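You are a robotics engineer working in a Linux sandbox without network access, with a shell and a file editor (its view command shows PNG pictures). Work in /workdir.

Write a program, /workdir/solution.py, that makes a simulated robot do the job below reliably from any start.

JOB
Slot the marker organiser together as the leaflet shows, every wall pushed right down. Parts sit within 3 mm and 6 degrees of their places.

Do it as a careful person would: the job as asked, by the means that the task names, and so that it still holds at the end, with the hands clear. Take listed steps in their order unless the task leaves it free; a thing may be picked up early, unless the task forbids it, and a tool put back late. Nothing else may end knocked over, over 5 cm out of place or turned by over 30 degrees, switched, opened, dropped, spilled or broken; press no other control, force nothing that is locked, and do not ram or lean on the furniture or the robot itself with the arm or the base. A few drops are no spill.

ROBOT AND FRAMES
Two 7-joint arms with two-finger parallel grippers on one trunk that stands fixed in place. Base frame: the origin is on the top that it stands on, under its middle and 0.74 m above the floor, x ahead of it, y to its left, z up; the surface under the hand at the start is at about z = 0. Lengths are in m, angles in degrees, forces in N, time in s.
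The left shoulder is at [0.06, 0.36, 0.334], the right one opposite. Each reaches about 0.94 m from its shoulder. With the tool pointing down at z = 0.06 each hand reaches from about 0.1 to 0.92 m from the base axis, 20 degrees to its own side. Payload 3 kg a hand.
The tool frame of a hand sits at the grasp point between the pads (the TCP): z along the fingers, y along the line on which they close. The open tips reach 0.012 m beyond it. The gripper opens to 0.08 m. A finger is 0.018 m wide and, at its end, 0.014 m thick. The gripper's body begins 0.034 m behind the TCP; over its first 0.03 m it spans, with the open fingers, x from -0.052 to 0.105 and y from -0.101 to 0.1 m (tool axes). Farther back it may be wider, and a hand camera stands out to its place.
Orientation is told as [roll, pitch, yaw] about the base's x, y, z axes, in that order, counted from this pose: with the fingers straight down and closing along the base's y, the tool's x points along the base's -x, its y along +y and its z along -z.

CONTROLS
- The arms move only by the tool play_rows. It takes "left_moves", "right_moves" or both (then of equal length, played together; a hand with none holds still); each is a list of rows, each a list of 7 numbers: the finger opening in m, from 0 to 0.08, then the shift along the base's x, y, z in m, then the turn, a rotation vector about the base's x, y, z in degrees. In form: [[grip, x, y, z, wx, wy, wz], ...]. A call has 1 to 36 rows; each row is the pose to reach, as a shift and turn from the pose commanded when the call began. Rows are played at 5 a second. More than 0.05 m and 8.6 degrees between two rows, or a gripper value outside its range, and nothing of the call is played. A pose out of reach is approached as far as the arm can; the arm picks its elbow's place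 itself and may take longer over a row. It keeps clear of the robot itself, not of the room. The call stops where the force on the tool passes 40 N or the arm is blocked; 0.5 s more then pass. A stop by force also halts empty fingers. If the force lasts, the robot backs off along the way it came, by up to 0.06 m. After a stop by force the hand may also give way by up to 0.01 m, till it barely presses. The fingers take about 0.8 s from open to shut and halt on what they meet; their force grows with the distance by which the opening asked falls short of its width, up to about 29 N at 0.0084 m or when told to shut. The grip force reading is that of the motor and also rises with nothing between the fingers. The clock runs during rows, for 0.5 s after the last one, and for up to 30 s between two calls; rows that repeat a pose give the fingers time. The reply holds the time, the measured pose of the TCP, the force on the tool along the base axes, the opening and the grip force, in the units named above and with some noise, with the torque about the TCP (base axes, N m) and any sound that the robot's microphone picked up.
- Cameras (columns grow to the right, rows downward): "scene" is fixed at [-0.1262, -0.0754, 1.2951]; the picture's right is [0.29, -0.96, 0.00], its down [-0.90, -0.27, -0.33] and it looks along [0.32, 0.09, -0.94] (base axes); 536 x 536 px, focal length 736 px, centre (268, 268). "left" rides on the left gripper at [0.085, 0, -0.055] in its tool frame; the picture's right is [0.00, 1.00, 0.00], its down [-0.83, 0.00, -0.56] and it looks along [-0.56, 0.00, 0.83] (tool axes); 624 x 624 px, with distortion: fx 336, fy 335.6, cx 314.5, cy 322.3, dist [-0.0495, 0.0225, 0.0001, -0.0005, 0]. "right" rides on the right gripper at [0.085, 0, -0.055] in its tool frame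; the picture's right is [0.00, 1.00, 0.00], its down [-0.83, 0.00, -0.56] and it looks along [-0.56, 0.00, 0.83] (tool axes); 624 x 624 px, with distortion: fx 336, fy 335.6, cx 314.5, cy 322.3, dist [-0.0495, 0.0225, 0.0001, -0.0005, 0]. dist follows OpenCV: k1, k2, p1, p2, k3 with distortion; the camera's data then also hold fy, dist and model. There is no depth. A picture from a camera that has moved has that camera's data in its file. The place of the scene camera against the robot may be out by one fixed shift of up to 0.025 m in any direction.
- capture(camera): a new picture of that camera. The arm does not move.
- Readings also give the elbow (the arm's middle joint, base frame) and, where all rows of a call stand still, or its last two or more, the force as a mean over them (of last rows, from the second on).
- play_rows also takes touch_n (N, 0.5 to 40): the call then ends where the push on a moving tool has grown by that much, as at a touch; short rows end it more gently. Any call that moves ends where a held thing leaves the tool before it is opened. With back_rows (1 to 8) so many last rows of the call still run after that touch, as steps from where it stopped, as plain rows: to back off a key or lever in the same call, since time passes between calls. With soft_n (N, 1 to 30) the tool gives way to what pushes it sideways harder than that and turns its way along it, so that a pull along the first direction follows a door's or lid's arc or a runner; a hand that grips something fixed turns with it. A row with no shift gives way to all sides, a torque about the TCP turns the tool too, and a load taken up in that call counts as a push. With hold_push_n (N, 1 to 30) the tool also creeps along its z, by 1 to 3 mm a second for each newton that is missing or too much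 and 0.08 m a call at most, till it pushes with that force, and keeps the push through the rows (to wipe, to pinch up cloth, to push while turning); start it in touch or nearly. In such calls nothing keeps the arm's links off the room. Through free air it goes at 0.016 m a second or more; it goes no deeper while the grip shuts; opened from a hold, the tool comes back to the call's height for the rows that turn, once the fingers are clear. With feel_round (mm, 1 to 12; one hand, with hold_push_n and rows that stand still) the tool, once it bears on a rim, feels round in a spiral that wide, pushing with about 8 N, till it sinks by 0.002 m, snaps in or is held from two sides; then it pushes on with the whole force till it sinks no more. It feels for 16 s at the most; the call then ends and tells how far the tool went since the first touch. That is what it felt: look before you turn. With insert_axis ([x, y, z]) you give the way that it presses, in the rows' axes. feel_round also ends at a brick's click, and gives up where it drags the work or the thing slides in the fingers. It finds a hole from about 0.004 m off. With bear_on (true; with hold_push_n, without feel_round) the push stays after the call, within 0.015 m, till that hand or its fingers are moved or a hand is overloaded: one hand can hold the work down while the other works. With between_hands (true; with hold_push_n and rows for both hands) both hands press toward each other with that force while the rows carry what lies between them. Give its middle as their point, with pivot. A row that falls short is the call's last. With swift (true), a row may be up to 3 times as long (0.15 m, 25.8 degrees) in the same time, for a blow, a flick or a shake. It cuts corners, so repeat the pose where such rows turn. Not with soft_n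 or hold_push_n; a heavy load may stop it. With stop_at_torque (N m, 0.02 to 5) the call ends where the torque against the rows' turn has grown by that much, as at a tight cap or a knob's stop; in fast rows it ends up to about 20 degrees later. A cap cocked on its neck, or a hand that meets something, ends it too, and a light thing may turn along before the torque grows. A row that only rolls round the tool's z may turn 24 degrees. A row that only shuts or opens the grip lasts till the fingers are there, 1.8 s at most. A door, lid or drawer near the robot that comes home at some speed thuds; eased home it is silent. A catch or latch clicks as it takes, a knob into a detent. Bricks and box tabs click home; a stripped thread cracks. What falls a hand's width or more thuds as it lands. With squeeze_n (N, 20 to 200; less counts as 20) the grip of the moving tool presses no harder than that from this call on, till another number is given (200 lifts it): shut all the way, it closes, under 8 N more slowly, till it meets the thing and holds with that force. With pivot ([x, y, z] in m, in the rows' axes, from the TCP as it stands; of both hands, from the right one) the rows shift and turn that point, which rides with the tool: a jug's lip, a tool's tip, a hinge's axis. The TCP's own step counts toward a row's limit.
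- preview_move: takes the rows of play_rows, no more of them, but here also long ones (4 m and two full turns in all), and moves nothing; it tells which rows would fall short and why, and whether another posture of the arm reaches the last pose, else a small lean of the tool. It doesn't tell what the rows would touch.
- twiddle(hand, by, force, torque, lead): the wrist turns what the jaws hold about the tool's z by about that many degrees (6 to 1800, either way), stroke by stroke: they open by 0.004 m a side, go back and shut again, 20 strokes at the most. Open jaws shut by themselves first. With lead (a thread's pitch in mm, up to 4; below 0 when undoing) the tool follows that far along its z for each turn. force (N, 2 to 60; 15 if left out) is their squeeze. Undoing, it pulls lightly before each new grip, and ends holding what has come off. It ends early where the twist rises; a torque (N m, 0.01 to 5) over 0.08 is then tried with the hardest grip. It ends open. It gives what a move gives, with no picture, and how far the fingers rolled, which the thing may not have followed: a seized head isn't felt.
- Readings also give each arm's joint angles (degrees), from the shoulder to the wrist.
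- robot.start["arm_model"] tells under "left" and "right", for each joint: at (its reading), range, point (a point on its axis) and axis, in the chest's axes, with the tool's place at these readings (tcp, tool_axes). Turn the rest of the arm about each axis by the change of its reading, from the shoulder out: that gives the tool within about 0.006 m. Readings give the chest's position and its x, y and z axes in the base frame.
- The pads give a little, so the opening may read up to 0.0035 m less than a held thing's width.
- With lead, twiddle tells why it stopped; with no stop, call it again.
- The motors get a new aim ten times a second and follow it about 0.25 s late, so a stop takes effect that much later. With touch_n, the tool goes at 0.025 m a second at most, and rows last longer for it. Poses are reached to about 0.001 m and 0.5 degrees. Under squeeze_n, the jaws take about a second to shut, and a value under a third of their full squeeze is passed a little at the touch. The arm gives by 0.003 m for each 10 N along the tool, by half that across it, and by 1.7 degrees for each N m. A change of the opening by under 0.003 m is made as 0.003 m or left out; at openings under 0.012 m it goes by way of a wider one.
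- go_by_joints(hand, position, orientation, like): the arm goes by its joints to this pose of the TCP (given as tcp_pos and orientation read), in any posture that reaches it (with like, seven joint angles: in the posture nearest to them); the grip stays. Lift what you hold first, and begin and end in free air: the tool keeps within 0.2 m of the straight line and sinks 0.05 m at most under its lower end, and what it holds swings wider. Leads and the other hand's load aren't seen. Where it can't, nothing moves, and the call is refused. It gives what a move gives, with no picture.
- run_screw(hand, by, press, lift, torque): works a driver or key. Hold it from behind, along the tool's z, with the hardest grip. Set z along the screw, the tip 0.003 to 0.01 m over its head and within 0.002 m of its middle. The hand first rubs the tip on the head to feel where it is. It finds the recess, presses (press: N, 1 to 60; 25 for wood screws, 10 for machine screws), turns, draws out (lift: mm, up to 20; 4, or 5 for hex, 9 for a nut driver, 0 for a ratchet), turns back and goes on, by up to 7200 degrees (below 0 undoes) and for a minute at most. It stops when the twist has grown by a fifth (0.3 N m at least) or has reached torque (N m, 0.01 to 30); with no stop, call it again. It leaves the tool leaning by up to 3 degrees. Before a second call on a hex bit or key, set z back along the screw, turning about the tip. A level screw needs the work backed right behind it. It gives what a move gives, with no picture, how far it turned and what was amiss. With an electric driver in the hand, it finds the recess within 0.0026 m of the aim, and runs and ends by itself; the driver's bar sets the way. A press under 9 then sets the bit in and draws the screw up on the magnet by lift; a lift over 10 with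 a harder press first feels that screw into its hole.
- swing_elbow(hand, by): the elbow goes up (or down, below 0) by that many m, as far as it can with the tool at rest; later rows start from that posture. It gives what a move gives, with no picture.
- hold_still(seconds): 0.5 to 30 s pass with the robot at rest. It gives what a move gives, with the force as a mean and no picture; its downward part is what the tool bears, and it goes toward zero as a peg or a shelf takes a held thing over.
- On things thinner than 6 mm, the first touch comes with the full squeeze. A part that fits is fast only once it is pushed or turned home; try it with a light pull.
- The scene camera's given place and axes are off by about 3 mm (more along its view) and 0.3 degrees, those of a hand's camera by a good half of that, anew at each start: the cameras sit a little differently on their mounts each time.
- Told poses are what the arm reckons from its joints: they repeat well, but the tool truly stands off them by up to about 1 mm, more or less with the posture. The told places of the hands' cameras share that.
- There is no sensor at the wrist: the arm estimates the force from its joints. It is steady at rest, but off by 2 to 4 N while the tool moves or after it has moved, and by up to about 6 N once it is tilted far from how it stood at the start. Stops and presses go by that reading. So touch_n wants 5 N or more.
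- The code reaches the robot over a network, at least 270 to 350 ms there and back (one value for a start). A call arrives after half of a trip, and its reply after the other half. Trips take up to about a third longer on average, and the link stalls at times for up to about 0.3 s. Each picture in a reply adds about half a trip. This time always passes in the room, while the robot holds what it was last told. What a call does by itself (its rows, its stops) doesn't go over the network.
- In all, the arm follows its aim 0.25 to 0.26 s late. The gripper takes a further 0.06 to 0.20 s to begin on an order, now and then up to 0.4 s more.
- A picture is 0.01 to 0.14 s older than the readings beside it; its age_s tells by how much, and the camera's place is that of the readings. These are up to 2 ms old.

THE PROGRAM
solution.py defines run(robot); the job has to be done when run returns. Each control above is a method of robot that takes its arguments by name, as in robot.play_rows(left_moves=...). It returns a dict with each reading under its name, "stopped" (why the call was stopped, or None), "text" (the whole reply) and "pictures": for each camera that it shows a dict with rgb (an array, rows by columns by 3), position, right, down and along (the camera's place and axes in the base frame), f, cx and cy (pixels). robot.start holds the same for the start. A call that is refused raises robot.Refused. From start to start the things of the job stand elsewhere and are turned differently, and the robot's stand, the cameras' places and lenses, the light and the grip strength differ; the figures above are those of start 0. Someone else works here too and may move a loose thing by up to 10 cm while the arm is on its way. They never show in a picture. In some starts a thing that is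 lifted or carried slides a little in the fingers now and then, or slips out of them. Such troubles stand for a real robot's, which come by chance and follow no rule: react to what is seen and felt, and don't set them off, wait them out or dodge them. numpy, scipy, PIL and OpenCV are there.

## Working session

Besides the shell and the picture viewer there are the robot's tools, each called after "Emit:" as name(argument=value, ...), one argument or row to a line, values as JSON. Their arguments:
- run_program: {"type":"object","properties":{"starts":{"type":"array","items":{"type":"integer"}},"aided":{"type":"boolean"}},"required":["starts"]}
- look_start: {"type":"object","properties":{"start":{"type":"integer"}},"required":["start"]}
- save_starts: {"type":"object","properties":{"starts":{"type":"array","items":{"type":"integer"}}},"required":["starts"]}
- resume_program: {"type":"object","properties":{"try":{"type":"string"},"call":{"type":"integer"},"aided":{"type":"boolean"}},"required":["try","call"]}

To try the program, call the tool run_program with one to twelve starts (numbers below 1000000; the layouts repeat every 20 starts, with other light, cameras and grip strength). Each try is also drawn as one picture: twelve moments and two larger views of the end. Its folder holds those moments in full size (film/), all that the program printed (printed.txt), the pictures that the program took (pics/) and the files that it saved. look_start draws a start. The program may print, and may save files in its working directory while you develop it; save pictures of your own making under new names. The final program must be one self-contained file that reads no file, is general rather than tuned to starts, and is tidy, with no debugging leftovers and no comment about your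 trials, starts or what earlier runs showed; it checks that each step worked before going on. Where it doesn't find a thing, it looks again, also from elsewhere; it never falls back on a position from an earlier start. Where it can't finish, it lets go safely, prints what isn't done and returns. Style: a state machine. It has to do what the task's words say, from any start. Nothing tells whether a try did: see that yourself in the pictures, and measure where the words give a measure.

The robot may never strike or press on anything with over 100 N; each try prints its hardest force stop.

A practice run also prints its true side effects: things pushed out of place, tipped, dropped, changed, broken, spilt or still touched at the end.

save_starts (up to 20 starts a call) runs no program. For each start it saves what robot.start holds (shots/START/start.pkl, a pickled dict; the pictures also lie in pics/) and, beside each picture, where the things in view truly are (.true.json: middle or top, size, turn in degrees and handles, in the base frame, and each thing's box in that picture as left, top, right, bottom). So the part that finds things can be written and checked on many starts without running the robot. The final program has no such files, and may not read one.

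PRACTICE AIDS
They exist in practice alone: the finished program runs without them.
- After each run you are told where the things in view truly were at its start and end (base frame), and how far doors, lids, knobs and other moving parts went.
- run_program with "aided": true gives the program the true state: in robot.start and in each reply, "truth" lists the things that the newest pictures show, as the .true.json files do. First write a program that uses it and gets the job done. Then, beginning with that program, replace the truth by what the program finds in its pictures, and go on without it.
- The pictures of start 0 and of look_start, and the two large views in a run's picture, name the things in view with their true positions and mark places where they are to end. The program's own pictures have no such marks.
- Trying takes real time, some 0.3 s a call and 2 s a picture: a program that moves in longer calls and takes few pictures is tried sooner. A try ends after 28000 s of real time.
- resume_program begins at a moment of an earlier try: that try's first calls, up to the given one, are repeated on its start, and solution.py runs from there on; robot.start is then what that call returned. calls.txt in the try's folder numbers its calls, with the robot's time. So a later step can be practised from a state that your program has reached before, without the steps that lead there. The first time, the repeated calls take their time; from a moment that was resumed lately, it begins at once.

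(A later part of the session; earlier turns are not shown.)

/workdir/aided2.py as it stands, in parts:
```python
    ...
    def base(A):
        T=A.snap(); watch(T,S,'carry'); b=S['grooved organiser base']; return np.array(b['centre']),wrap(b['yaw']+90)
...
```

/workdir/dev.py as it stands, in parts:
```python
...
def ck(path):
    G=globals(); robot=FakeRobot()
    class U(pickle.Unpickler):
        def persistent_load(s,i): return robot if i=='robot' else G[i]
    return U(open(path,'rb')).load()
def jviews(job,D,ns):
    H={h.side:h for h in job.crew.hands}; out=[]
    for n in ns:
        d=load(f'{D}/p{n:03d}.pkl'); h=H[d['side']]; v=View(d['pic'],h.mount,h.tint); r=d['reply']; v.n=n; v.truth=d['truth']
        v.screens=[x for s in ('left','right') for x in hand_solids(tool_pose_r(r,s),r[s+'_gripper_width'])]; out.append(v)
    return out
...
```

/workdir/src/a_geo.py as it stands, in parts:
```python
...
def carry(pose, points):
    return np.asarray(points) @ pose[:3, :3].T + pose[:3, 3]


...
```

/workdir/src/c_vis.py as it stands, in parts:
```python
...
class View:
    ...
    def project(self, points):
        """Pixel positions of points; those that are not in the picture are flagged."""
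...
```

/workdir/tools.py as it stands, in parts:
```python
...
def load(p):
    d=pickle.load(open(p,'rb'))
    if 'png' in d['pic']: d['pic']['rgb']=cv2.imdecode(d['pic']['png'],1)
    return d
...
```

```bash
cd /workdir && awk '/== choose 34/{f=1} f' runs/031_start43/log.txt | grep -v " cap " | cut -c1-250 | head -190
```

```text
== choose 34
35 preview ['right'] every row is in reach
   cpu 0.3
== pick 35 right blue [0.0,0.0,80.0,0.0,0.0,0.0]
36 r 21 t=128.6 [0.2982, 0.173, 0.1589] [-0.4, 0.1, 90.3] F [-0.2, -0.9, 0.2] w 0.0175 [52, 20, 14, 120, -8, 41, -19]  
38 r 2 t=130.4 [0.2997, 0.1728, 0.1194] [0.0, 0.1, 89.8] F [-0.9, 0.4, 0.0] w 0.0175 [53, 25, 13, 120, -9, 36, -18]  
39 r 2 t=132.6 [0.2985, 0.1728, 0.0895] [0.5, 0.1, 89.8] F [1.0, -0.1, 0.5] w 0.0175 [53, 28, 13, 119, -10, 34, -17]  
40 r 1 t=134.0 [0.2989, 0.1728, 0.0897] [0.3, 0.1, 90.0] F [1.7, -0.2, 2.3] w 0.004 [53, 28, 12, 120, -10, 33, -17]  
   cpu 0.1
== bring 40
41 r 19 t=138.8 [0.3746, -0.05, 0.1337] [0.2, 0.3, 90.1] F [-0.4, 0.2, 1.5] w 0.004 [35, 4, 9, 148, -2, 28, -44]  
   measure [314.8,-48.9,9.1,-0.0,-0.0,0.0]  sup 0.8
43 r 1 t=140.5 [0.3744, -0.0491, 0.1337] [0.2, -0.2, 90.0] F [-0.1, -0.2, 0.9] w 0.004 [35, 4, 9, 149, -1, 28, -45]  
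   cpu 0.2
== insert 43
44 preview ['left'] every row is in reach
45 l 15 t=144.8 [0.4355, 0.0822, 0.2182] [-0.1, -29.9, -115.1] F [0.6, 1.7, -1.8] w 0.08 [59, -3, -30, 142, 40, 47, -116]  
   measure [314.9,-49.6,9.0,-0.0,-0.0,0.0]  sup 0.75 held [0.7,0.9,31.9,0.1,-0.5,-0.0] 0.74
48 r 2 t=147.7 [0.3753, -0.0488, 0.1168] [-0.3, 0.3, 90.1] F [0.0, 0.3, 0.3] w 0.004 [35, 7, 9, 148, -4, 25, -43]  
   measure [315.0,-49.5,9.1,-0.0,-0.0,0.0]  sup 0.77 held [0.3,-0.7,14.4,-0.4,0.4,0.0] 0.72
51 r 1 t=150.2 [0.3752, -0.0501, 0.1123] [0.3, -0.2, 90.1] F [-0.6, 0.8, 0.4] w 0.004 [35, 8, 9, 148, -2, 24, -44]  
52 r 2 t=151.5 [0.3745, -0.0493, 0.1088] [0.2, -0.2, 90.1] F [0.2, 0.7, 0.4] w 0.004 [35, 8, 9, 148, -3, 24, -44]  
53 r 2 t=152.7 [0.3753, -0.0491, 0.1068] [0.2, -0.2, 90.0] F [-0.1, -1.3, 4.5] w 0.004 [35, 9, 9, 148, -3, 23, -44]  
54 r 12 t=156.0 [0.3756, -0.0494, 0.1052] [0.1, 0.0, 90.0] F [-0.8, -2.1, 3.2] w 0.004 [35, 9, 9, 148, -3, 23, -43]  
55 r 2 t=157.2 [0.3758, -0.0492, 0.1048] [0.1, 0.0, 90.0] F [-1.0, -2.9, 7.1] w 0.004 [35, 9, 9, 148, -3, 23, -43]  
56 r 12 t=160.5 [0.3752, -0.049, 0.1033] [-0.1, 0.1, 90.0] F [-0.3, -0.7, 5.9] w 0.004 [35, 9, 9, 148, -4, 23, -43]  
57 r 2 t=161.7 [0.3754, -0.0489, 0.1031] [0.1, 0.1, 90.0] F [-1.1, -1.5, 8.1] w 0.004 [35, 9, 9, 148, -4, 23, -43]  
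58 r 2 t=163.0 [0.3757, -0.049, 0.1018] [0.0, 0.0, 90.0] F [-0.5, -1.8, 10.2] w 0.004 [35, 10, 9, 148, -4, 22, -43]  
59 r 2 t=164.2 [0.3759, -0.0489, 0.1018] [0.0, 0.0, 90.0] F [-1.7, -3.8, 16.5] w 0.004 [35, 10, 9, 148, -4, 22, -43]  
60 r 1 t=165.3 [0.3753, -0.0492, 0.1018] [-0.1, 0.0, 90.0] F [-0.3, 0.5, 3.7] w 0.004 [35, 9, 9, 148, -4, 22, -42]  
   measure [315.0,-49.5,9.1,-0.0,-0.0,0.0]  sup 0.77 held [0.9,-0.4,-1.0,-0.2,-0.4,-0.1] 0.66
63 r 1 t=168.1 [0.375, -0.0492, 0.1004] [0.0, 0.0, 90.0] F [0.4, 0.7, 0.1] w 0.014 [35, 10, 9, 148, -4, 22, -42]  
64 r 2 t=169.4 [0.3753, -0.0496, 0.1715] [0.1, -0.2, 90.0] F [-0.3, 1.4, -0.5] w 0.014 [34, -2, 10, 148, 1, 34, -46]  
   measure [314.4,-49.7,9.0,0.0,-0.0,0.0] b[-0.0,0.0,-0.4,0.1,0.0,-0.0] sup 0.75
   cpu 2.1
== choose 66
67 r 16 t=175.2 [0.4502, -0.4199, 0.5796] [-0.1, 0.2, 99.9] F [-0.2, 0.4, -0.1] w 0.014 [22, -29, -21, 108, -10, 98, -98]  
68 preview ['left'] every row is in reach
   cpu 0.3
== pick 68 left red [0.0,0.0,70.0,0.0,0.0,180.0]
69 l 9 t=178.9 [0.4232, 0.1728, 0.1485] [0.0, -0.3, -89.8] F [-1.3, 0.5, 0.5] w 0.0181 [51, -4, -24, 155, -2, 28, -61]  
71 l 2 t=180.8 [0.4233, 0.1716, 0.1093] [-0.1, 0.0, -90.4] F [-1.4, 1.1, -0.2] w 0.0181 [52, 4, -23, 154, 5, 22, -66]  
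72 l 2 t=182.9 [0.4232, 0.1716, 0.0785] [-0.2, 0.1, -89.9] F [-0.7, 2.0, -1.1] w 0.0181 [50, 10, -20, 154, 12, 17, -71]  
73 l 1 t=184.1 [0.4231, 0.1716, 0.0787] [-0.2, 0.0, -89.9] F [-0.6, 2.1, -1.1] w 0.004 [50, 10, -20, 154, 12, 17, -71]  
   cpu 0.1
== bring 73
74 l 19 t=188.8 [0.3339, -0.0499, 0.206] [-0.2, 0.1, -89.9] F [-0.8, 2.4, -0.3] w 0.004 [65, 2, -9, 137, 0, 41, -34]  
   measure [314.9,-50.5,8.9,0.0,-0.0,-0.0] b[0.5,0.1,0.5,0.2,-0.3,0.0] sup 0.73
76 l 5 t=191.5 [0.3355, -0.0499, 0.1243] [0.3, 0.2, -90.4] F [-1.2, 0.5, -0.8] w 0.004 [68, 12, -11, 139, 4, 29, -37]  
   cpu 0.3
== insert 76
77 preview ['right'] every row is in reach
78 r 13 t=195.9 [0.3952, -0.1818, 0.2174] [0.1, -30.2, 115.2] F [0.0, 1.4, -0.1] w 0.08 [44, -17, -27, 155, 31, 48, -119]  
   measure [314.9,-49.9,8.9,-0.0,-0.0,0.0] b[0.3,0.2,0.2,0.2,-0.2,-0.1] sup 0.68 held [-0.3,-0.7,33.2,-0.2,0.1,-0.4] 0.7
81 l 2 t=198.8 [0.335, -0.0499, 0.1051] [-0.2, 0.1, -89.9] F [0.2, 0.4, -0.3] w 0.004 [67, 15, -10, 138, 6, 27, -38]  
   measure [315.2,-50.0,8.9,-0.0,-0.0,0.0] b[0.4,0.0,-0.1,0.1,-0.2,-0.1] sup 0.67 held [0.8,0.5,14.3,0.2,-0.3,0.1] 0.6
84 l 1 t=201.5 [0.3349, -0.0507, 0.1013] [0.1, -0.2, -89.9] F [0.1, 1.2, -0.9] w 0.004 [67, 16, -10, 139, 6, 26, -38]  
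85 l 2 t=202.8 [0.335, -0.0507, 0.0972] [0.0, -0.1, -89.8] F [0.3, 0.3, -0.2] w 0.004 [67, 16, -10, 138, 6, 26, -38]  
86 l 2 t=204.1 [0.3353, -0.0506, 0.0954] [0.0, -0.2, -89.8] F [-2.8, 1.3, 4.6] w 0.004 [66, 16, -10, 138, 6, 25, -38]  
87 l 12 t=207.4 [0.3353, -0.0504, 0.0946] [0.0, -0.2, -89.9] F [-1.3, 1.9, 2.8] w 0.004 [66, 17, -9, 138, 6, 25, -38]  
88 l 2 t=208.7 [0.3355, -0.0504, 0.0933] [0.0, -0.4, -89.8] F [-1.9, 3.5, 8.2] w 0.004 [66, 17, -9, 139, 7, 25, -39]  
89 l 12 t=211.9 [0.3351, -0.0507, 0.092] [0.1, -0.2, -89.8] F [-0.2, 2.5, 6.7] w 0.004 [66, 17, -9, 138, 6, 25, -38]  
90 l 2 t=213.2 [0.3357, -0.0508, 0.0913] [-0.1, -0.2, -89.8] F [-1.2, 4.0, 8.7] w 0.004 [66, 17, -9, 138, 7, 25, -38]  
91 l 2 t=214.4 [0.3358, -0.0508, 0.0908] [0.0, -0.1, -89.8] F [-1.8, 3.3, 12.7] w 0.004 [66, 17, -9, 138, 7, 25, -38]  
92 l 2 t=215.7 [0.3361, -0.0508, 0.0908] [-0.1, -0.1, -89.8] F [-2.7, 5.4, 17.4] w 0.004 [66, 17, -9, 138, 7, 25, -39]  
93 l 1 t=216.7 [0.3356, -0.0508, 0.0908] [0.0, -0.2, -89.8] F [-0.3, 0.1, 3.0] w 0.004 [66, 17, -9, 138, 7, 25, -38]  
   measure [315.3,-50.2,8.9,0.0,-0.0,0.0] b[0.2,0.0,-0.1,0.1,-0.0,-0.0] sup 0.66 held [0.1,-0.3,0.1,0.0,-0.1,0.1] 0.55
96 l 1 t=220.0 [0.3353, -0.0507, 0.0908] [0.0, -0.2, -89.8] F [0.5, 2.4, 0.5] w 0.014 [66, 17, -9, 138, 6, 25, -38]  
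97 l 2 t=221.2 [0.3354, -0.0499, 0.1596] [0.1, -0.3, -89.8] F [-1.4, 0.7, -0.2] w 0.014 [66, 7, -10, 139, 2, 34, -35]  
   measure [314.5,-49.9,9.0,0.0,-0.0,-0.0] b[0.4,0.1,0.2,0.2,-0.2,-0.1] r[-0.1,0.1,0.1,0.3,-0.2,0.0] sup 0.66
   cpu 2.5
== choose 99
100 l 19 t=227.8 [0.4499, 0.4202, 0.5802] [0.2, 0.1, -100.3] F [2.3, 1.3, 0.0] w 0.014 [48, -36, -36, 107, -21, 102, -87]  
101 preview ['right'] every row is in reach
   cpu 0.3
== pick 101 right orange [0.0,0.0,61.0,0.0,0.0,0.0]
102 r 12 t=232.1 [0.2364, 0.1727, 0.1401] [-0.5, 0.0, 89.9] F [-1.0, 0.8, -0.6] w 0.0184 [71, 18, 1, 125, -1, 36, -17]  
104 r 2 t=234.0 [0.2369, 0.173, 0.1001] [0.1, 0.0, 89.9] F [1.4, -0.7, -0.7] w 0.0184 [70, 24, 1, 125, -1, 32, -18]  
105 r 2 t=236.0 [0.2371, 0.1729, 0.0703] [0.4, -0.1, 90.0] F [1.5, -0.8, -0.2] w 0.0184 [70, 28, 2, 124, -1, 28, -18]  
106 r 1 t=237.5 [0.237, 0.1728, 0.0703] [0.3, -0.1, 90.0] F [1.5, -1.3, 1.1] w 0.0035 [70, 28, 2, 124, -1, 28, -18]  
   cpu 0.1
== bring 106
107 r 17 t=241.7 [0.294, -0.0501, 0.1982] [0.4, 0.0, 90.0] F [0.0, 1.3, -0.5] w 0.0035 [60, -14, -7, 157, -2, 38, -36]  
   measure [315.0,-48.9,9.1,-0.0,-0.0,0.0] b[0.3,-0.1,0.1,0.0,-0.2,-0.1] r[-0.2,-0.0,0.4,0.1,0.0,0.1] sup 0.7
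109 r 5 t=244.5 [0.2952, -0.049, 0.1157] [-0.2, -0.1, 90.0] F [0.6, 0.1, 0.3] w 0.0035 [60, 0, -7, 158, 0, 21, -37]  
   cpu 0.4
== insert 109
110 preview ['left'] every row is in reach
111 l 15 t=249.4 [0.3562, 0.0828, 0.2182] [-0.3, -30.1, -114.9] F [1.8, 1.2, -1.0] w 0.08 [86, -24, -53, 157, 20, 34, -97]  
   measure [315.4,-49.7,9.0,0.0,-0.0,0.0] b[0.0,0.1,-0.1,0.2,0.1,-0.0] r[-0.0,0.2,-0.2,0.2,-0.0,0.1] sup 0.66 held [0.6,0.1,33.2,-0.1,0.2,-0.0] 0.64
114 r 2 t=252.5 [0.2955, -0.0495, 0.0966] [-0.2, -0.1, 90.0] F [-0.3, 1.1, -0.4] w 0.0035 [59, 4, -6, 158, 1, 18, -38]  
   measure [315.5,-49.6,9.0,0.0,-0.0,0.0] b[0.0,0.1,-0.7,0.2,0.1,-0.0] r[-0.1,0.2,0.1,0.2,0.0,0.1] sup 0.63 held [0.7,-0.2,7.6,-0.2,0.2,-0.0] 0.46
117 r 1 t=255.3 [0.2954, -0.0507, 0.0984] [-0.1, -0.6, 90.0] F [0.3, 0.9, -0.7] w 0.0035 [59, 4, -6, 158, 2, 17, -39]  
118 r 2 t=256.6 [0.2956, -0.0508, 0.095] [-0.1, -0.6, 90.0] F [0.0, -0.3, -0.8] w 0.0035 [59, 4, -6, 158, 2, 17, -39]  
119 r 2 t=257.8 [0.2951, -0.0504, 0.0908] [0.2, -0.2, 90.4] F [-1.1, -0.7, -0.2] w 0.0035 [59, 5, -6, 158, 3, 17, -40]  
120 r 2 t=259.1 [0.2962, -0.0503, 0.0894] [0.2, -0.2, 89.9] F [0.7, 0.0, -0.7] w 0.0035 [59, 6, -6, 158, 3, 17, -40]  
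121 r 2 t=260.4 [0.2957, -0.0499, 0.0879] [-0.2, -0.3, 90.0] F [-1.7, 2.2, 1.9] w 0.0035 [59, 6, -6, 158, 2, 16, -39]  
122 r 2 t=261.7 [0.2956, -0.0503, 0.0868] [-0.2, -0.5, 90.0] F [-0.8, 2.0, 3.9] w 0.0035 [59, 6, -6, 158, 3, 16, -39]  
123 r 2 t=263.0 [0.2958, -0.0502, 0.0861] [-0.2, -0.5, 90.0] F [-0.9, 2.1, 5.1] w 0.0035 [59, 6, -5, 158, 3, 15, -40]  
124 r 2 t=264.2 [0.2957, -0.05, 0.0844] [-0.1, -0.4, 90.0] F [-1.3, 1.8, 7.7] w 0.0035 [59, 6, -5, 158, 3, 15, -39]  
125 r 2 t=265.5 [0.2959, -0.0497, 0.0821] [-0.1, -0.3, 90.0] F [-1.6, 2.4, 8.5] w 0.0035 [59, 7, -5, 158, 3, 15, -39]  
126 r 1 t=266.5 [0.2958, -0.0497, 0.0821] [-0.2, -0.3, 90.0] F [-0.8, 3.9, 3.2] w 0.0035 [59, 7, -5, 158, 3, 15, -39]  
   measure [315.6,-49.7,9.1,0.0,-0.0,0.1] b[0.2,0.1,-1.3,0.1,0.0,-0.0] r[-0.1,0.2,-0.1,0.1,0.0,0.2] sup 0.63 held [2.5,-0.4,0.3,-0.2,-2.3,-0.1] 0.5
129 r 1 t=270.0 [0.2956, -0.0499, 0.082] [-0.2, -0.3, 90.0] F [0.4, -0.2, 0.1] w 0.0134 [59, 7, -5, 158, 3, 15, -39]  
130 r 2 t=271.2 [0.2957, -0.051, 0.1525] [-0.3, -0.4, 90.1] F [0.3, 0.6, -0.4] w 0.0134 [58, -7, -6, 158, -2, 28, -36]  
   measure [314.8,-49.8,9.1,0.0,-0.0,0.0] b[0.2,0.0,-0.3,0.2,-0.0,-0.0] r[-0.3,0.2,-0.2,0.2,0.2,0.1] o[1.2,0.1,1.0,0.1,-1.2,0.1] sup 0.65
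   cpu 3.1
== choose 132
133 r 17 t=277.6 [0.45, -0.4194, 0.5791] [0.5, 0.0, 99.9] F [0.5, 0.3, -0.3] w 0.0134 [42, -33, -33, 107, -18, 102, -90]  
134 preview ['left'] every row is in reach
   cpu 0.2
== pick 134 left orange [54.0,0.0,61.0,0.0,0.0,180.0]
135 l 10 t=281.5 [0.2944, 0.0021, 0.1535] [-0.2, 1.2, -89.9] F [-1.4, 1.9, -0.3] w 0.0181 [83, -1, -26, 150, -2, 32, -32]  
   measure [314.8,-51.1,8.9,0.0,-0.0,0.1] b[0.8,-0.0,0.4,0.1,-0.1,-0.0] r[0.4,-0.1,0.2,0.4,0.0,-0.0] o[0.5,0.2,1.0,0.2,-0.9,0.4] sup 0.61
137 l 2 t=283.6 [0.2945, 0.0022, 0.1135] [0.1, 0.8, -89.4] F [-1.3, 1.3, 0.2] w 0.0181 [82, 6, -24, 151, 5, 24, -36]  
138 l 2 t=285.7 [0.2947, 0.002, 0.0848] [-0.4, 0.8, -89.4] F [-0.4, 1.8, 0.0] w 0.0181 [80, 12, -21, 150, 12, 20, -41]  
139 l 1 t=287.2 [0.2947, 0.002, 0.0837] [-0.4, 1.3, -89.6] F [-0.8, 2.1, -0.8] w 0.0032 [80, 12, -21, 150, 11, 21, -40]  
   cpu 0.4
== insert 139
140 preview ['right'] every row is in reach
141 r 14 t=291.9 [0.3556, -0.1823, 0.2175] [-0.1, -29.7, 115.3] F [-0.5, 1.2, 0.9] w 0.08 [65, -33, -50, 164, 8, 42, -100]  
   measure [314.7,-51.2,8.8,-0.0,-0.0,0.1] b[1.0,0.1,-0.8,-0.0,0.1,-0.1] r[0.7,0.1,0.3,0.2,-0.1,-0.0] sup 0.62 held [-2.9,-0.1,1.7,0.4,2.4,0.4] 0.42
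144 l 2 t=294.9 [0.2947, 0.0018, 0.0838] [0.0, 1.8, -89.8] F [-2.2, 4.2, 4.8] w 0.0032 [80, 12, -22, 150, 10, 21, -39]  
145 l 2 t=296.2 [0.2949, 0.0018, 0.0835] [0.0, 1.7, -89.8] F [-2.2, 4.9, 6.8] w 0.0032 [80, 12, -21, 150, 10, 21, -40]  
146 l 2 t=297.5 [0.2948, 0.0018, 0.0834] [0.1, 1.8, -89.8] F [-1.6, 7.3, 13.8] w 0.0032 [80, 12, -22, 150, 10, 21, -39]  
147 l 2 t=298.7 [0.295, 0.0017, 0.0833] [0.1, 1.9, -89.8] F [-1.9, 8.8, 19.7] w 0.0032 [80, 12, -22, 150, 10, 21, -39]  
148 l 1 t=299.9 [0.2943, 0.0017, 0.0833] [0.2, 1.9, -89.8] F [-0.3, 1.4, 4.2] w 0.0032 [81, 12, -22, 150, 9, 21, -39]  
   measure [314.9,-51.3,9.1,-0.0,-0.0,0.1] b[0.6,0.1,-1.2,-0.1,0.1,-0.1] r[0.4,0.2,-0.3,-0.0,-0.0,0.0] sup 0.62 held [-2.1,0.2,0.8,-0.2,1.9,0.2] 0.42
151 l 1 t=303.0 [0.2945, 0.0019, 0.0824] [0.0, 2.6, -89.7] F [-0.5, 1.7, -0.3] w 0.0142 [81, 12, -22, 149, 9, 22, -38]  
152 l 2 t=304.3 [0.2947, -0.0001, 0.1525] [0.1, 2.5, -89.7] F [-0.2, 0.7, -1.1] w 0.0142 [82, 0, -25, 149, -3, 33, -30]  
   measure [314.8,-51.0,9.2,0.0,-0.0,0.1] b[0.4,-0.0,-0.2,0.0,-0.0,-0.1] r[0.3,0.1,-0.1,0.1,-0.0,0.1] o[-0.8,0.0,1.4,-0.1,1.3,0.1] sup 0.59
   cpu 2.4
== choose 154
155 r 14 t=309.9 [0.4503, -0.4198, 0.5801] [-0.1, -0.1, 100.1] F [0.4, 0.5, 0.0] w 0.08 [42, -34, -33, 107, -18, 101, -90]  
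156 preview ['left'] every row is in reach
   cpu 0.2
== pick 156 left orange [-54.0,0.0,61.0,0.0,0.0,180.0]
157 l 5 t=312.2 [0.2946, -0.1034, 0.155] [0.0, -1.5, -90.1] F [-0.9, 2.5, -1.1] w 0.0182 [87, 12, -23, 134, 10, 34, -34]  
   measure [314.6,-50.9,8.9,-0.0,-0.0,0.2] b[0.0,-0.0,0.3,0.0,-0.1,-0.1] r[-0.0,-0.0,0.2,0.2,-0.2,0.0] o[-0.0,-0.0,1.4,-0.5,1.3,0.2] sup 0.67
159 l 3 t=314.6 [0.2942, -0.103, 0.1144] [0.5, -1.0, -89.6] F [-0.1, 1.6, 0.2] w 0.0182 [85, 17, -21, 134, 13, 29, -36]  
160 l 2 t=316.7 [0.2948, -0.1036, 0.0847] [0.5, -1.5, -89.6] F [-0.6, 0.4, -0.6] w 0.0182 [83, 22, -18, 134, 16, 25, -38]  
161 l 1 t=317.9 [0.2941, -0.1037, 0.0846] [0.5, -1.5, -89.7] F [-1.2, 0.3, -0.5] w 0.0031 [83, 22, -18, 134, 16, 25, -38]  
   cpu 0.3
== insert 161
162 preview ['right'] every row is in reach
163 r 13 t=321.9 [0.3693, -0.2124, 0.2405] [0.1, -30.0, 114.8] F [0.7, 0.4, 2.0] w 0.08 [60, -36, -49, 161, 4, 49, -100]  
   measure [314.5,-50.3,9.0,-0.0,-0.0,0.2] b[-0.0,0.1,-0.2,-0.0,0.1,-0.0] r[-0.0,-0.1,0.3,0.2,-0.3,-0.0] sup 0.66 held [-2.0,0.1,2.4,-0.5,0.6,0.1] 0.39
166 l 2 t=324.9 [0.2943, -0.1036, 0.0846] [0.5, -1.5, -89.7] F [-1.4, 0.4, 5.8] w 0.003 [83, 22, -18, 134, 16, 25, -38]  
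167 l 12 t=328.1 [0.2945, -0.1037, 0.0846] [0.5, -1.3, -89.7] F [-1.0, 1.2, 5.9] w 0.003 [83, 22, -18, 134, 16, 25, -38]  
168 l 2 t=329.4 [0.2951, -0.1038, 0.0846] [0.5, -1.3, -89.7] F [-1.9, 2.6, 10.4] w 0.003 [83, 22, -18, 134, 16, 25, -38]  
169 l 2 t=330.6 [0.2951, -0.1038, 0.0846] [0.6, -1.3, -89.6] F [-1.1, 4.5, 15.8] w 0.003 [83, 22, -18, 134, 16, 25, -38]  
170 l 12 t=334.0 [0.2954, -0.1039, 0.0846] [0.5, -1.3, -89.6] F [-3.2, 4.3, 16.3] w 0.0031 [82, 22, -18, 134, 16, 25, -38]  
171 l 2 t=335.2 [0.2953, -0.1039, 0.0845] [0.5, -1.3, -89.7] F [-3.1, 5.9, 21.1] w 0.0031 [84, 22, -19, 134, 17, 25, -38]  
172 l 1 t=336.3 [0.2949, -0.1039, 0.0846] [0.6, -1.3, -89.7] F [-0.4, -1.2, 2.1] w 0.003 [84, 22, -19, 134, 16, 25, -38]  
   measure [315.0,-50.5,8.9,-0.0,-0.0,0.2] b[-0.2,0.1,-0.5,-0.1,0.3,-0.0] r[-0.0,-0.1,0.3,0.2,-0.3,-0.0] sup 0.65 held [-2.4,-0.3,2.3,-0.6,1.0,0.1] 0.37
175 l 1 t=339.6 [0.2948, -0.1036, 0.0844] [0.5, -1.1, -89.7] F [-1.1, 0.7, -0.1] w 0.014 [84, 22, -19, 134, 16, 25, -38]  
176 l 2 t=340.8 [0.2938, -0.1013, 0.1536] [0.5, -1.1, -89.7] F [-0.7, 1.0, 0.7] w 0.014 [86, 12, -23, 135, 8, 33, -32]  
   measure [314.5,-50.3,9.0,-0.0,-0.0,0.2] b[0.0,0.1,0.5,-0.0,-0.2,-0.1] r[-0.1,0.0,0.4,0.1,-0.3,0.1] o[-1.0,-0.0,1.9,-0.8,1.3,0.2] sup 0.63
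   cpu 2.0
== choose 178
179 r 13 t=346.3 [0.4498, -0.4198, 0.5806] [0.1, -0.2, 100.0] F [0.5, 0.6, 0.1] w 0.08 [41, -33, -33, 107, -17, 101, -91]  
180 preview ['left'] every row is in reach
   cpu 0.2
== pick 180 left orange [-54.0,0.0,61.0,0.0,0.0,180.0]
181 l 3 t=348.1 [0.293, -0.1029, 0.155] [0.5, -1.1, -89.7] F [0.1, 1.0, 0.0] w 0.018 [86, 12, -23, 134, 8, 34, -32]  
   measure [314.8,-50.7,8.8,-0.0,-0.0,0.2] b[0.2,0.0,0.8,0.0,-0.2,-0.0] r[0.1,-0.1,0.6,0.2,-0.3,0.0] o[0.1,0.0,1.6,-1.1,1.3,0.1] sup 0.67
183 l 3 t=350.4 [0.2933, -0.1032, 0.1147] [1.0, -1.5, -89.7] F [0.6, 0.3, -1.2] w 0.018 [84, 17, -20, 135, 12, 28, -35]  
184 l 2 t=352.4 [0.2939, -0.1028, 0.0844] [1.5, -1.4, -89.8] F [0.5, 0.3, -1.0] w 0.018 [83, 22, -18, 134, 14, 24, -36]  
185 l 1 t=354.1 [0.2939, -0.1028, 0.0845] [1.5, -1.4, -89.7] F [0.1, 0.0, -0.7] w 0.003 [83, 22, -18, 134, 14, 24, -36]  
   cpu 0.3
== insert 185
186 preview ['right'] every row is in reach
187 r 13 t=357.9 [0.3697, -0.2119, 0.2405] [0.0, -29.7, 115.1] F [-0.1, 0.7, 0.7] w 0.08 [60, -36, -49, 161, 4, 49, -100]  
   measure [314.8,-50.3,8.9,-0.0,-0.0,0.2] b[-0.2,0.1,-0.3,-0.1,0.2,-0.0] r[-0.0,-0.1,0.3,0.2,-0.3,-0.0] sup 0.65 held [-2.1,-0.3,1.6,-1.4,1.0,0.1] 0.39
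190 l 2 t=360.8 [0.2946, -0.103, 0.0846] [0.6, -1.0, -89.7] F [-1.0, -1.2, 2.4] w 0.003 [84, 22, -19, 134, 16, 25, -38]  
191 l 12 t=364.0 [0.2948, -0.1031, 0.0846] [0.6, -0.7, -89.7] F [0.1, -1.3, 2.2] w 0.003 [84, 22, -19, 134, 16, 26, -38]  
192 l 2 t=365.3 [0.2951, -0.1031, 0.0846] [0.5, -0.7, -89.7] F [-1.9, 0.4, 7.2] w 0.003 [84, 22, -19, 134, 16, 26, -38]  
193 l 2 t=366.6 [0.2955, -0.103, 0.0845] [0.5, -0.7, -89.7] F [-2.3, 2.4, 12.5] w 0.0031 [84, 22, -19, 134, 16, 26, -38]  
194 l 12 t=369.8 [0.2954, -0.1031, 0.0844] [0.5, -0.7, -89.7] F [-1.8, 3.5, 12.7] w 0.003 [84, 22, -19, 134, 16, 26, -38]  
195 l 2 t=371.1 [0.2953, -0.1032, 0.0844] [0.5, -0.7, -89.7] F [-1.3, 5.2, 17.4] w 0.003 [84, 22, -19, 134, 16, 26, -38]  
196 l 1 t=372.3 [0.2947, -0.103, 0.0845] [0.6, -0.6, -89.7] F [-0.2, -2.0, 0.2] w 0.003 [84, 22, -19, 134, 15, 26, -37]  
   measure [314.9,-50.5,8.9,-0.0,-0.0,0.2] b[-0.3,0.1,-0.5,-0.1,0.2,-0.0] r[-0.1,-0.0,0.2,0.2,-0.3,-0.0] sup 0.66 held [-0.9,-0.2,1.2,-0.6,-0.7,0.2] 0.4
199 l 1 t=375.3 [0.2946, -0.1018, 0.0833] [0.6, -0.6, -89.7] F [-2.0, 0.2, -1.1] w 0.014 [84, 22, -19, 134, 16, 26, -38]  
200 l 2 t=376.5 [0.2939, -0.1006, 0.1539] [0.6, -0.7, -89.7] F [-0.4, -0.1, -2.0] w 0.014 [86, 12, -22, 135, 7, 34, -32]  
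   measure [314.9,-50.2,9.0,-0.0,-0.0,0.1] b[-0.1,0.0,0.2,0.0,-0.1,-0.1] r[-0.2,0.0,0.1,0.1,-0.2,0.1] o[-0.2,0.0,0.3,-0.5,-0.2,0.1] sup 0.64
   cpu 2.1
== choose 202
203 l 20 t=383.6 [0.4494, 0.4195, 0.5796] [-0.2, 0.0, -100.0] F [-0.4, 1.9, -0.6] w 0.014 [64, -44, -42, 106, -29, 108, -78]  
204 preview ['right'] every row is in reach
   cpu 0.4
```

```bash
cd /workdir && cat > my/tr.py <<'E'
import sys,glob
from tools import load
D,name,a,b=sys.argv[1],sys.argv[2],int(sys.argv[3]),int(sys.argv[4])
for f in sorted(glob.glob(D+'/p*.pkl')):
    n=int(f[-7:-4])
    if a<=n<=b:
        for t in load(f)['truth'] or []:
            if name in t['name']: print(n,{k:v for k,v in t.items() if k in('centre','yaw','foot_top_z','tilt','size')})
E
python3 my/tr.py runs/031_start43 orange 100 202; python3 -c "
from tools import load
print([t for t in load('runs/031_start43/p131.pkl')['truth'] if 'orange' in t['name']])"
```

```text
103 {'centre': [0.237, 0.172, 0.041], 'size': [0.17, 0.004, 0.063], 'yaw': -90.0, 'tilt': 0, 'foot_top_z': [0.009, 0.072]}
108 {'centre': [0.294, -0.051, 0.169], 'size': [0.17, 0.004, 0.063], 'yaw': -90.0, 'tilt': 0, 'foot_top_z': [0.137, 0.2]}
112 {'centre': [0.295, -0.05, 0.086], 'size': [0.17, 0.004, 0.063], 'yaw': -90.0, 'tilt': 0, 'foot_top_z': [0.054, 0.117]}
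113 {'centre': [0.295, -0.05, 0.086], 'size': [0.17, 0.004, 0.063], 'yaw': -90.0, 'tilt': 0, 'foot_top_z': [0.054, 0.117]}
115 {'centre': [0.295, -0.05, 0.067], 'size': [0.17, 0.004, 0.063], 'yaw': -90.0, 'tilt': 0, 'foot_top_z': [0.035, 0.098]}
116 {'centre': [0.295, -0.05, 0.067], 'size': [0.17, 0.004, 0.063], 'yaw': -90.0, 'tilt': 0, 'foot_top_z': [0.035, 0.098]}
127 {'centre': [0.296, -0.05, 0.053], 'size': [0.17, 0.004, 0.063], 'yaw': -90.0, 'tilt': 0, 'foot_top_z': [0.021, 0.084]}
128 {'centre': [0.296, -0.05, 0.053], 'size': [0.17, 0.004, 0.063], 'yaw': -90.0, 'tilt': 0, 'foot_top_z': [0.021, 0.084]}
131 {'centre': [0.295, -0.05, 0.053], 'size': [0.17, 0.004, 0.063], 'yaw': -90.0, 'tilt': 0, 'foot_top_z': [0.021, 0.084]}
132 {'centre': [0.295, -0.05, 0.053], 'size': [0.17, 0.004, 0.063], 'yaw': -90.0, 'tilt': 0, 'foot_top_z': [0.021, 0.084]}
136 {'centre': [0.295, -0.05, 0.053], 'size': [0.17, 0.004, 0.063], 'yaw': -90.0, 'tilt': 0, 'foot_top_z': [0.021, 0.084]}
142 {'centre': [0.295, -0.05, 0.053], 'size': [0.17, 0.004, 0.063], 'yaw': -90.0, 'tilt': 0, 'foot_top_z': [0.021, 0.085]}
143 {'centre': [0.295, -0.05, 0.053], 'size': [0.17, 0.004, 0.063], 'yaw': -90.0, 'tilt': 0, 'foot_top_z': [0.021, 0.085]}
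149 {'centre': [0.295, -0.051, 0.053], 'size': [0.17, 0.004, 0.063], 'yaw': -90.0, 'tilt': 0, 'foot_top_z': [0.021, 0.084]}
150 {'centre': [0.295, -0.051, 0.053], 'size': [0.17, 0.004, 0.063], 'yaw': -90.0, 'tilt': 0, 'foot_top_z': [0.021, 0.084]}
153 {'centre': [0.295, -0.051, 0.053], 'size': [0.17, 0.004, 0.063], 'yaw': -90.0, 'tilt': 0, 'foot_top_z': [0.021, 0.084]}
154 {'centre': [0.295, -0.051, 0.053], 'size': [0.17, 0.004, 0.063], 'yaw': -90.0, 'tilt': 0, 'foot_top_z': [0.021, 0.084]}
158 {'centre': [0.295, -0.051, 0.053], 'size': [0.17, 0.004, 0.063], 'yaw': -90.0, 'tilt': 0, 'foot_top_z': [0.021, 0.084]}
164 {'centre': [0.294, -0.05, 0.053], 'size': [0.17, 0.004, 0.063], 'yaw': -90.0, 'tilt': 1, 'foot_top_z': [0.021, 0.084]}
165 {'centre': [0.294, -0.05, 0.053], 'size': [0.17, 0.004, 0.063], 'yaw': -90.0, 'tilt': 1, 'foot_top_z': [0.021, 0.084]}
173 {'centre': [0.295, -0.051, 0.053], 'size': [0.17, 0.004, 0.063], 'yaw': -90.0, 'tilt': 0, 'foot_top_z': [0.021, 0.084]}
174 {'centre': [0.295, -0.051, 0.053], 'size': [0.17, 0.004, 0.063], 'yaw': -90.0, 'tilt': 0, 'foot_top_z': [0.021, 0.084]}
177 {'centre': [0.295, -0.05, 0.053], 'size': [0.17, 0.004, 0.063], 'yaw': -90.0, 'tilt': 0, 'foot_top_z': [0.021, 0.084]}
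178 {'centre': [0.295, -0.05, 0.053], 'size': [0.17, 0.004, 0.063], 'yaw': -90.0, 'tilt': 0, 'foot_top_z': [0.021, 0.084]}
182 {'centre': [0.295, -0.05, 0.053], 'size': [0.17, 0.004, 0.063], 'yaw': -90.0, 'tilt': 0, 'foot_top_z': [0.021, 0.084]}
188 {'centre': [0.294, -0.05, 0.053], 'size': [0.17, 0.004, 0.063], 'yaw': -90.0, 'tilt': 1, 'foot_top_z': [0.021, 0.084]}
189 {'centre': [0.294, -0.05, 0.053], 'size': [0.17, 0.004, 0.063], 'yaw': -90.0, 'tilt': 1, 'foot_top_z': [0.021, 0.084]}
197 {'centre': [0.295, -0.051, 0.053], 'size': [0.17, 0.004, 0.063], 'yaw': -90.0, 'tilt': 1, 'foot_top_z': [0.021, 0.084]}
198 {'centre': [0.295, -0.051, 0.053], 'size': [0.17, 0.004, 0.063], 'yaw': -90.0, 'tilt': 1, 'foot_top_z': [0.021, 0.084]}
201 {'centre': [0.295, -0.05, 0.053], 'size': [0.17, 0.004, 0.063], 'yaw': -90.0, 'tilt': 1, 'foot_top_z': [0.021, 0.084]}
202 {'centre': [0.295, -0.05, 0.053], 'size': [0.17, 0.004, 0.063], 'yaw': -90.0, 'tilt': 1, 'foot_top_z': [0.021, 0.084]}
[{'name': 'orange long wall', 'centre': [0.295, -0.05, 0.053], 'size': [0.17, 0.004, 0.063], 'yaw': -90.0, 'tilt': 0, 'foot_top_z': [0.021, 0.084]}]
```

```bash
cd /workdir && cat > my/t1.py <<'E'
from dev import *
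D='runs/031_start43'
job=ck(f'{D}/ck_132_choose.ck'); B=job.bench
V=jviews(job,D,[115,116,131,132])
ims=[]
for v in V:
    c=v.project(carry(B.base.pose,[-0.02,0,0.05]))[0]
    im=cv2.getRectSubPix(v.picture['rgb'][:,:,::-1].copy(),(440,340),tuple(map(float,c)))
    ims.append(np.rot90(cv2.resize(im,None,fx=2,fy=2,interpolation=cv2.INTER_CUBIC),2))
cv2.imwrite('my/c.png',np.vstack([np.hstack(ims[:2]),np.hstack(ims[2:])]))
E
python3 my/t1.py
```

```text
(no output)
```

View /workdir/my/c.png

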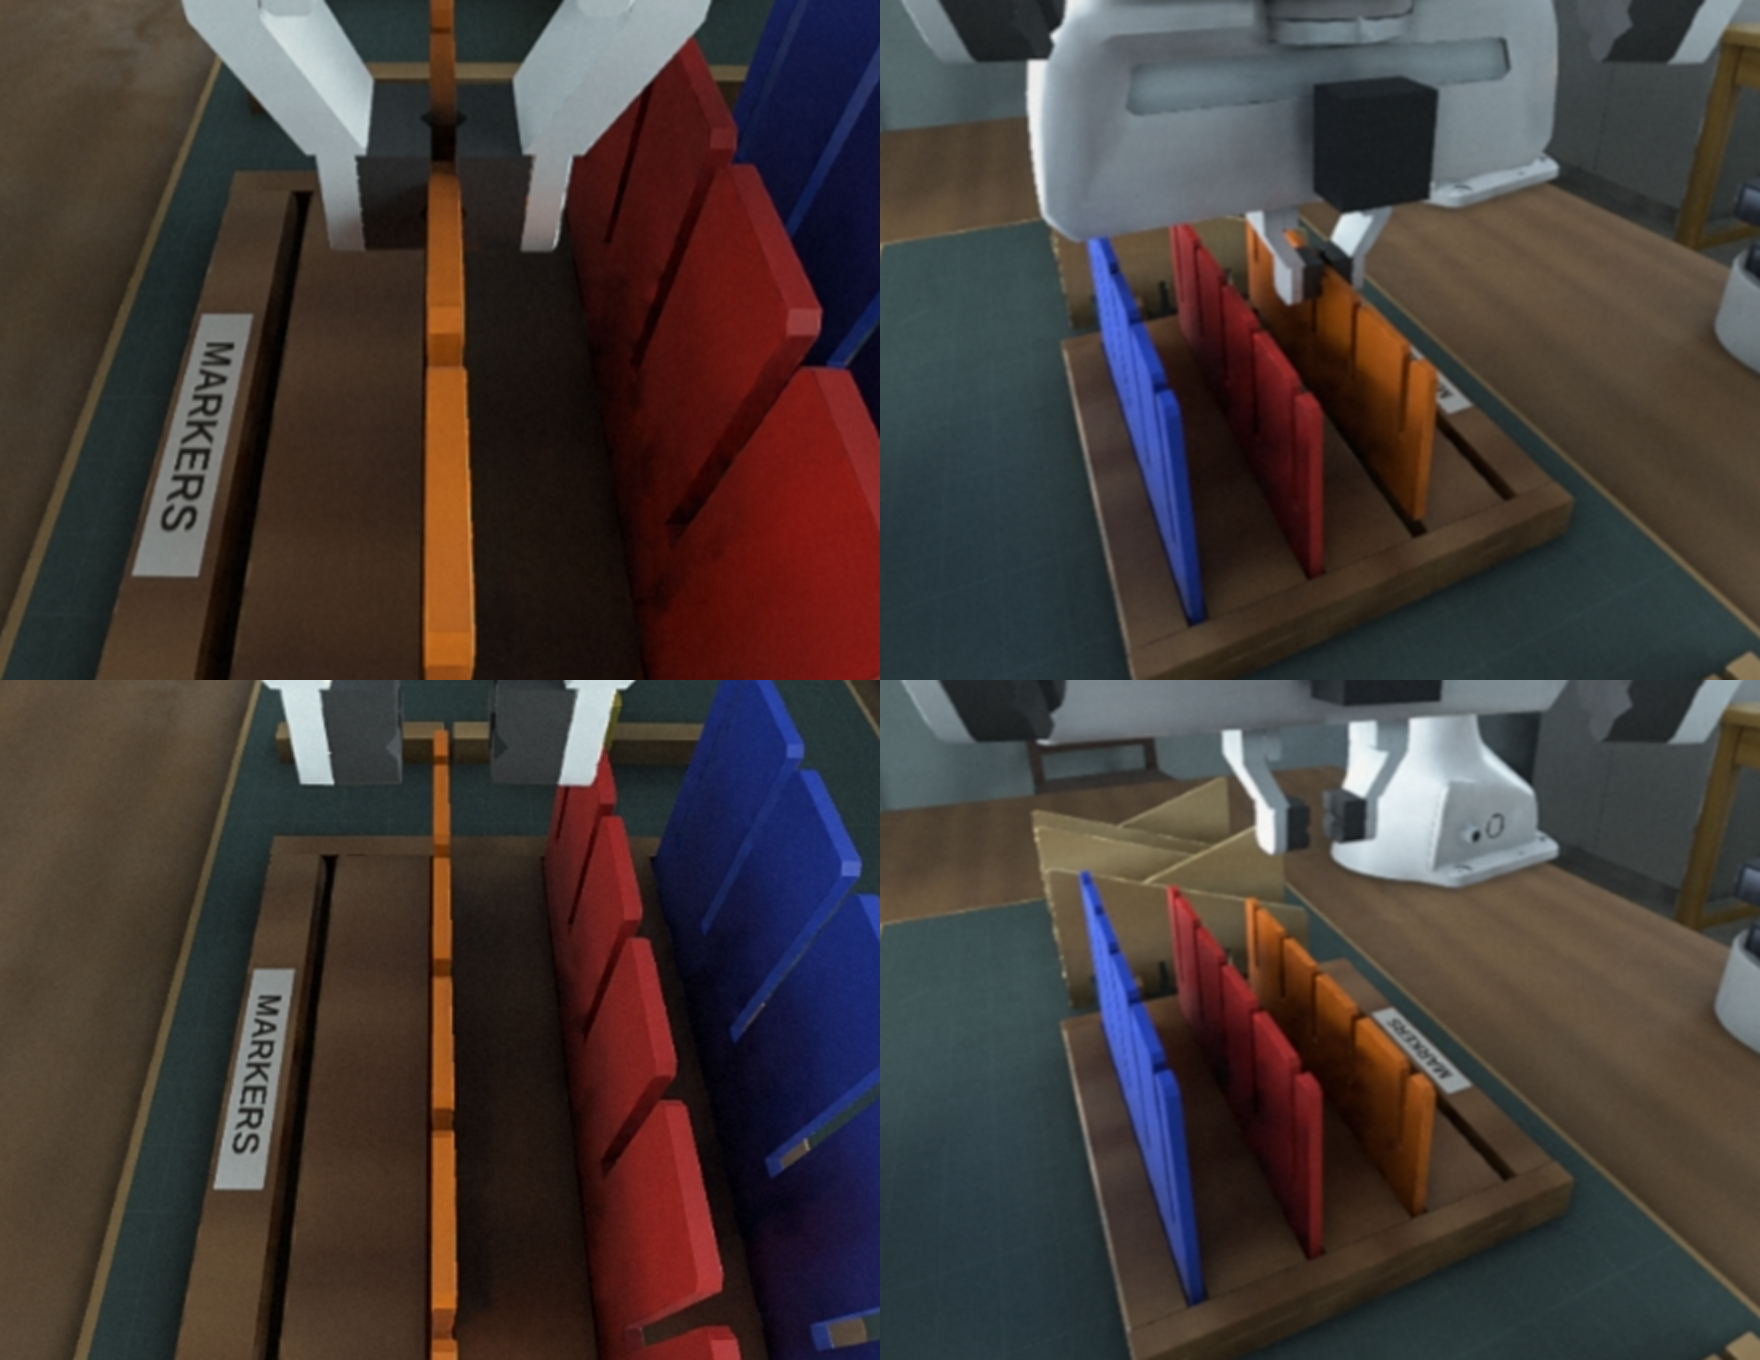

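```bash
cd /workdir && awk '/== choose 202/{f=1} f' runs/031_start43/log.txt | grep -v " cap " | cut -c1-420 | head -32; python3 -c "
import pickle,pprint,glob
d=pickle.load(open(sorted(glob.glob('shots/*/start.pkl'))[0],'rb'))
pprint.pprint(d['arm_model'],width=200,compact=True)"
```

```text
== choose 202
203 l 20 t=383.6 [0.4494, 0.4195, 0.5796] [-0.2, 0.0, -100.0] F [-0.4, 1.9, -0.6] w 0.014 [64, -44, -42, 106, -29, 108, -78]  
204 preview ['right'] every row is in reach
   cpu 0.4
== pick 204 right yellow [0.0,0.0,47.0,0.0,0.0,-0.0]
205 r 13 t=388.1 [0.3609, 0.173, 0.1264] [0.5, -0.2, 90.1] F [0.3, 0.1, 0.8] w 0.0175 [91, 31, -32, 113, 24, 42, -46]  
207 r 2 t=389.9 [0.3619, 0.1724, 0.086] [0.5, 0.3, 89.6] F [0.1, 0.7, -0.1] w 0.0175 [90, 36, -30, 112, 28, 40, -48]  
208 r 2 t=392.0 [0.3608, 0.1725, 0.0566] [0.5, 0.4, 90.2] F [0.6, -0.1, 0.2] w 0.0175 [88, 40, -28, 111, 30, 37, -49]  
209 r 1 t=393.3 [0.3608, 0.1734, 0.0566] [0.5, 0.4, 90.1] F [1.2, -0.3, 0.3] w 0.0035 [88, 40, -28, 111, 30, 37, -49]  
   cpu 0.1
== bring 209
210 r 20 t=398.2 [0.2553, -0.0498, 0.1849] [0.2, -0.1, 90.2] F [1.0, 0.9, 0.4] w 0.0035 [94, -20, -40, 161, -21, 37, -17]  
   measure [314.7,-49.1,9.1,-0.0,-0.0,0.1] b[0.1,-0.1,0.0,0.1,-0.1,-0.0] r[-0.2,-0.1,0.1,0.1,-0.0,0.0] o[-1.0,0.1,1.2,-0.6,0.1,0.1] sup 0.66
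212 r 5 t=401.2 [0.2537, -0.0488, 0.101] [-0.2, 0.5, 90.2] F [-0.3, 0.3, 0.0] w 0.0035 [103, 1, -45, 162, 0, 18, -32]  
   cpu 0.5
== insert 212
213 preview ['left'] every row is in reach
214 l 15 t=403.9 [0.4297, 0.3682, 0.5238] [-1.5, -3.8, -102.2] F [-0.9, 0.9, -0.3] w 0.08 [64, -49, -40, 119, -26, 101, -73] stopped in row 5 (left hand): the arm was blocked (forearm on something outside); the commanded pose is now the measured one 
!! stopped in row 5 (left hand): the arm was blocked (forearm on something outside); the commanded pose is now the measured one
   cpu 0.0
== recover 214
   cpu 0.0
== look_again 214
216 l 4 t=406.1 [0.4498, 0.4202, 0.5803] [0.0, -0.1, -100.1] F [0.0, 1.0, -0.3] w 0.08 [64, -44, -42, 106, -29, 107, -79]  
   cpu 0.5
== bring 216
217 r 7 t=408.8 [0.2551, -0.0484, 0.1843] [0.2, 0.4, 90.1] F [0.0, 1.1, -1.6] w 0.0035 [94, -19, -39, 160, -20, 37, -17]  
   measure [314.4,-49.4,9.0,-0.0,-0.0,0.1] b[0.0,-0.1,0.0,0.1,-0.1,-0.1] r[-0.5,0.0,0.4,0.1,0.2,-0.0] o[-1.0,0.1,0.9,-0.6,0.6,0.0] sup 0.66
219 r 5 t=411.6 [0.2547, -0.0486, 0.1009] [0.2, -0.1, 90.1] F [-0.4, 0.2, -0.7] w 0.0035 [102, 1, -44, 162, 2, 18, -34]  
   cpu 0.5
== insert 219
220 preview ['left'] every row is in reach
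{'left': {'at': [3.67, 2.21, 1.48, 118.26, -0.07, 59.52, 5.2],
          'axis': [[0.0, 0.0, -1.0], [0.064, 0.9979, 0.0], [-0.0385, 0.0025, -0.9993], [0.0898, 0.996, -0.001], [-0.8584, 0.0779, 0.5071], [0.0904, 0.9959, 0.0], [-0.0001, 0.0, 1.0]],
          'point': [[0.06, 0.36, 0.0], [0.06, 0.36, 0.0], [0.0722, 0.3592, 0.3158], [0.1543, 0.3518, 0.3126], [0.5256, 0.3182, 0.189], [0.5256, 0.3182, 0.189], [0.6132, 0.3103, 0.082]],
          'range': [[-164.0, 164.0], [-99.0, 99.0], [-164.0, 164.0], [6.0, 174.0], [-164.0, 164.0], [-33.0, 179.0], [-209.0, 119.0]],
          'slides': [False, False, False, False, False, False, False],
          'tcp': [0.6132, 0.3103, -0.018],
          'tool_axes': [[-1.0, -0.0002, -0.0001], [-0.0002, 1.0, 0.0], [0.0001, 0.0, -1.0]]},
 'right': {'at': [13.49, -8.85, 4.71, 125.16, 0.79, 63.69, 17.77],
           'axis': [[0.0, 0.0, 1.0], [-0.2332, 0.9724, 0.0], [-0.1496, -0.0359, 0.9881], [-0.3113, 0.9502, -0.0126], [0.8534, 0.2737, -0.4437], [-0.3055, 0.9522, -0.0002], [-0.0004, -0.0004, -1.0]],
           'point': [[0.06, -0.36, 0.0], [0.06, -0.36, 0.0], [0.0127, -0.3713, 0.3123], [0.0902, -0.3458, 0.3249], [0.4524, -0.2284, 0.2285], [0.4524, -0.2284, 0.2285], [0.5361, -0.2016, 0.1214]],
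           'range': [[-164.0, 164.0], [-99.0, 99.0], [-164.0, 164.0], [6.0, 174.0], [-164.0, 164.0], [-33.0, 179.0], [-209.0, 119.0]],
           'slides': [False, False, False, False, False, False, False],
           'tcp': [0.5361, -0.2016, 0.0214],
           'tool_axes': [[-1.0, -0.0003, 0.0004], [-0.0003, 1.0, -0.0004], [-0.0004, -0.0004, -1.0]]}}
```

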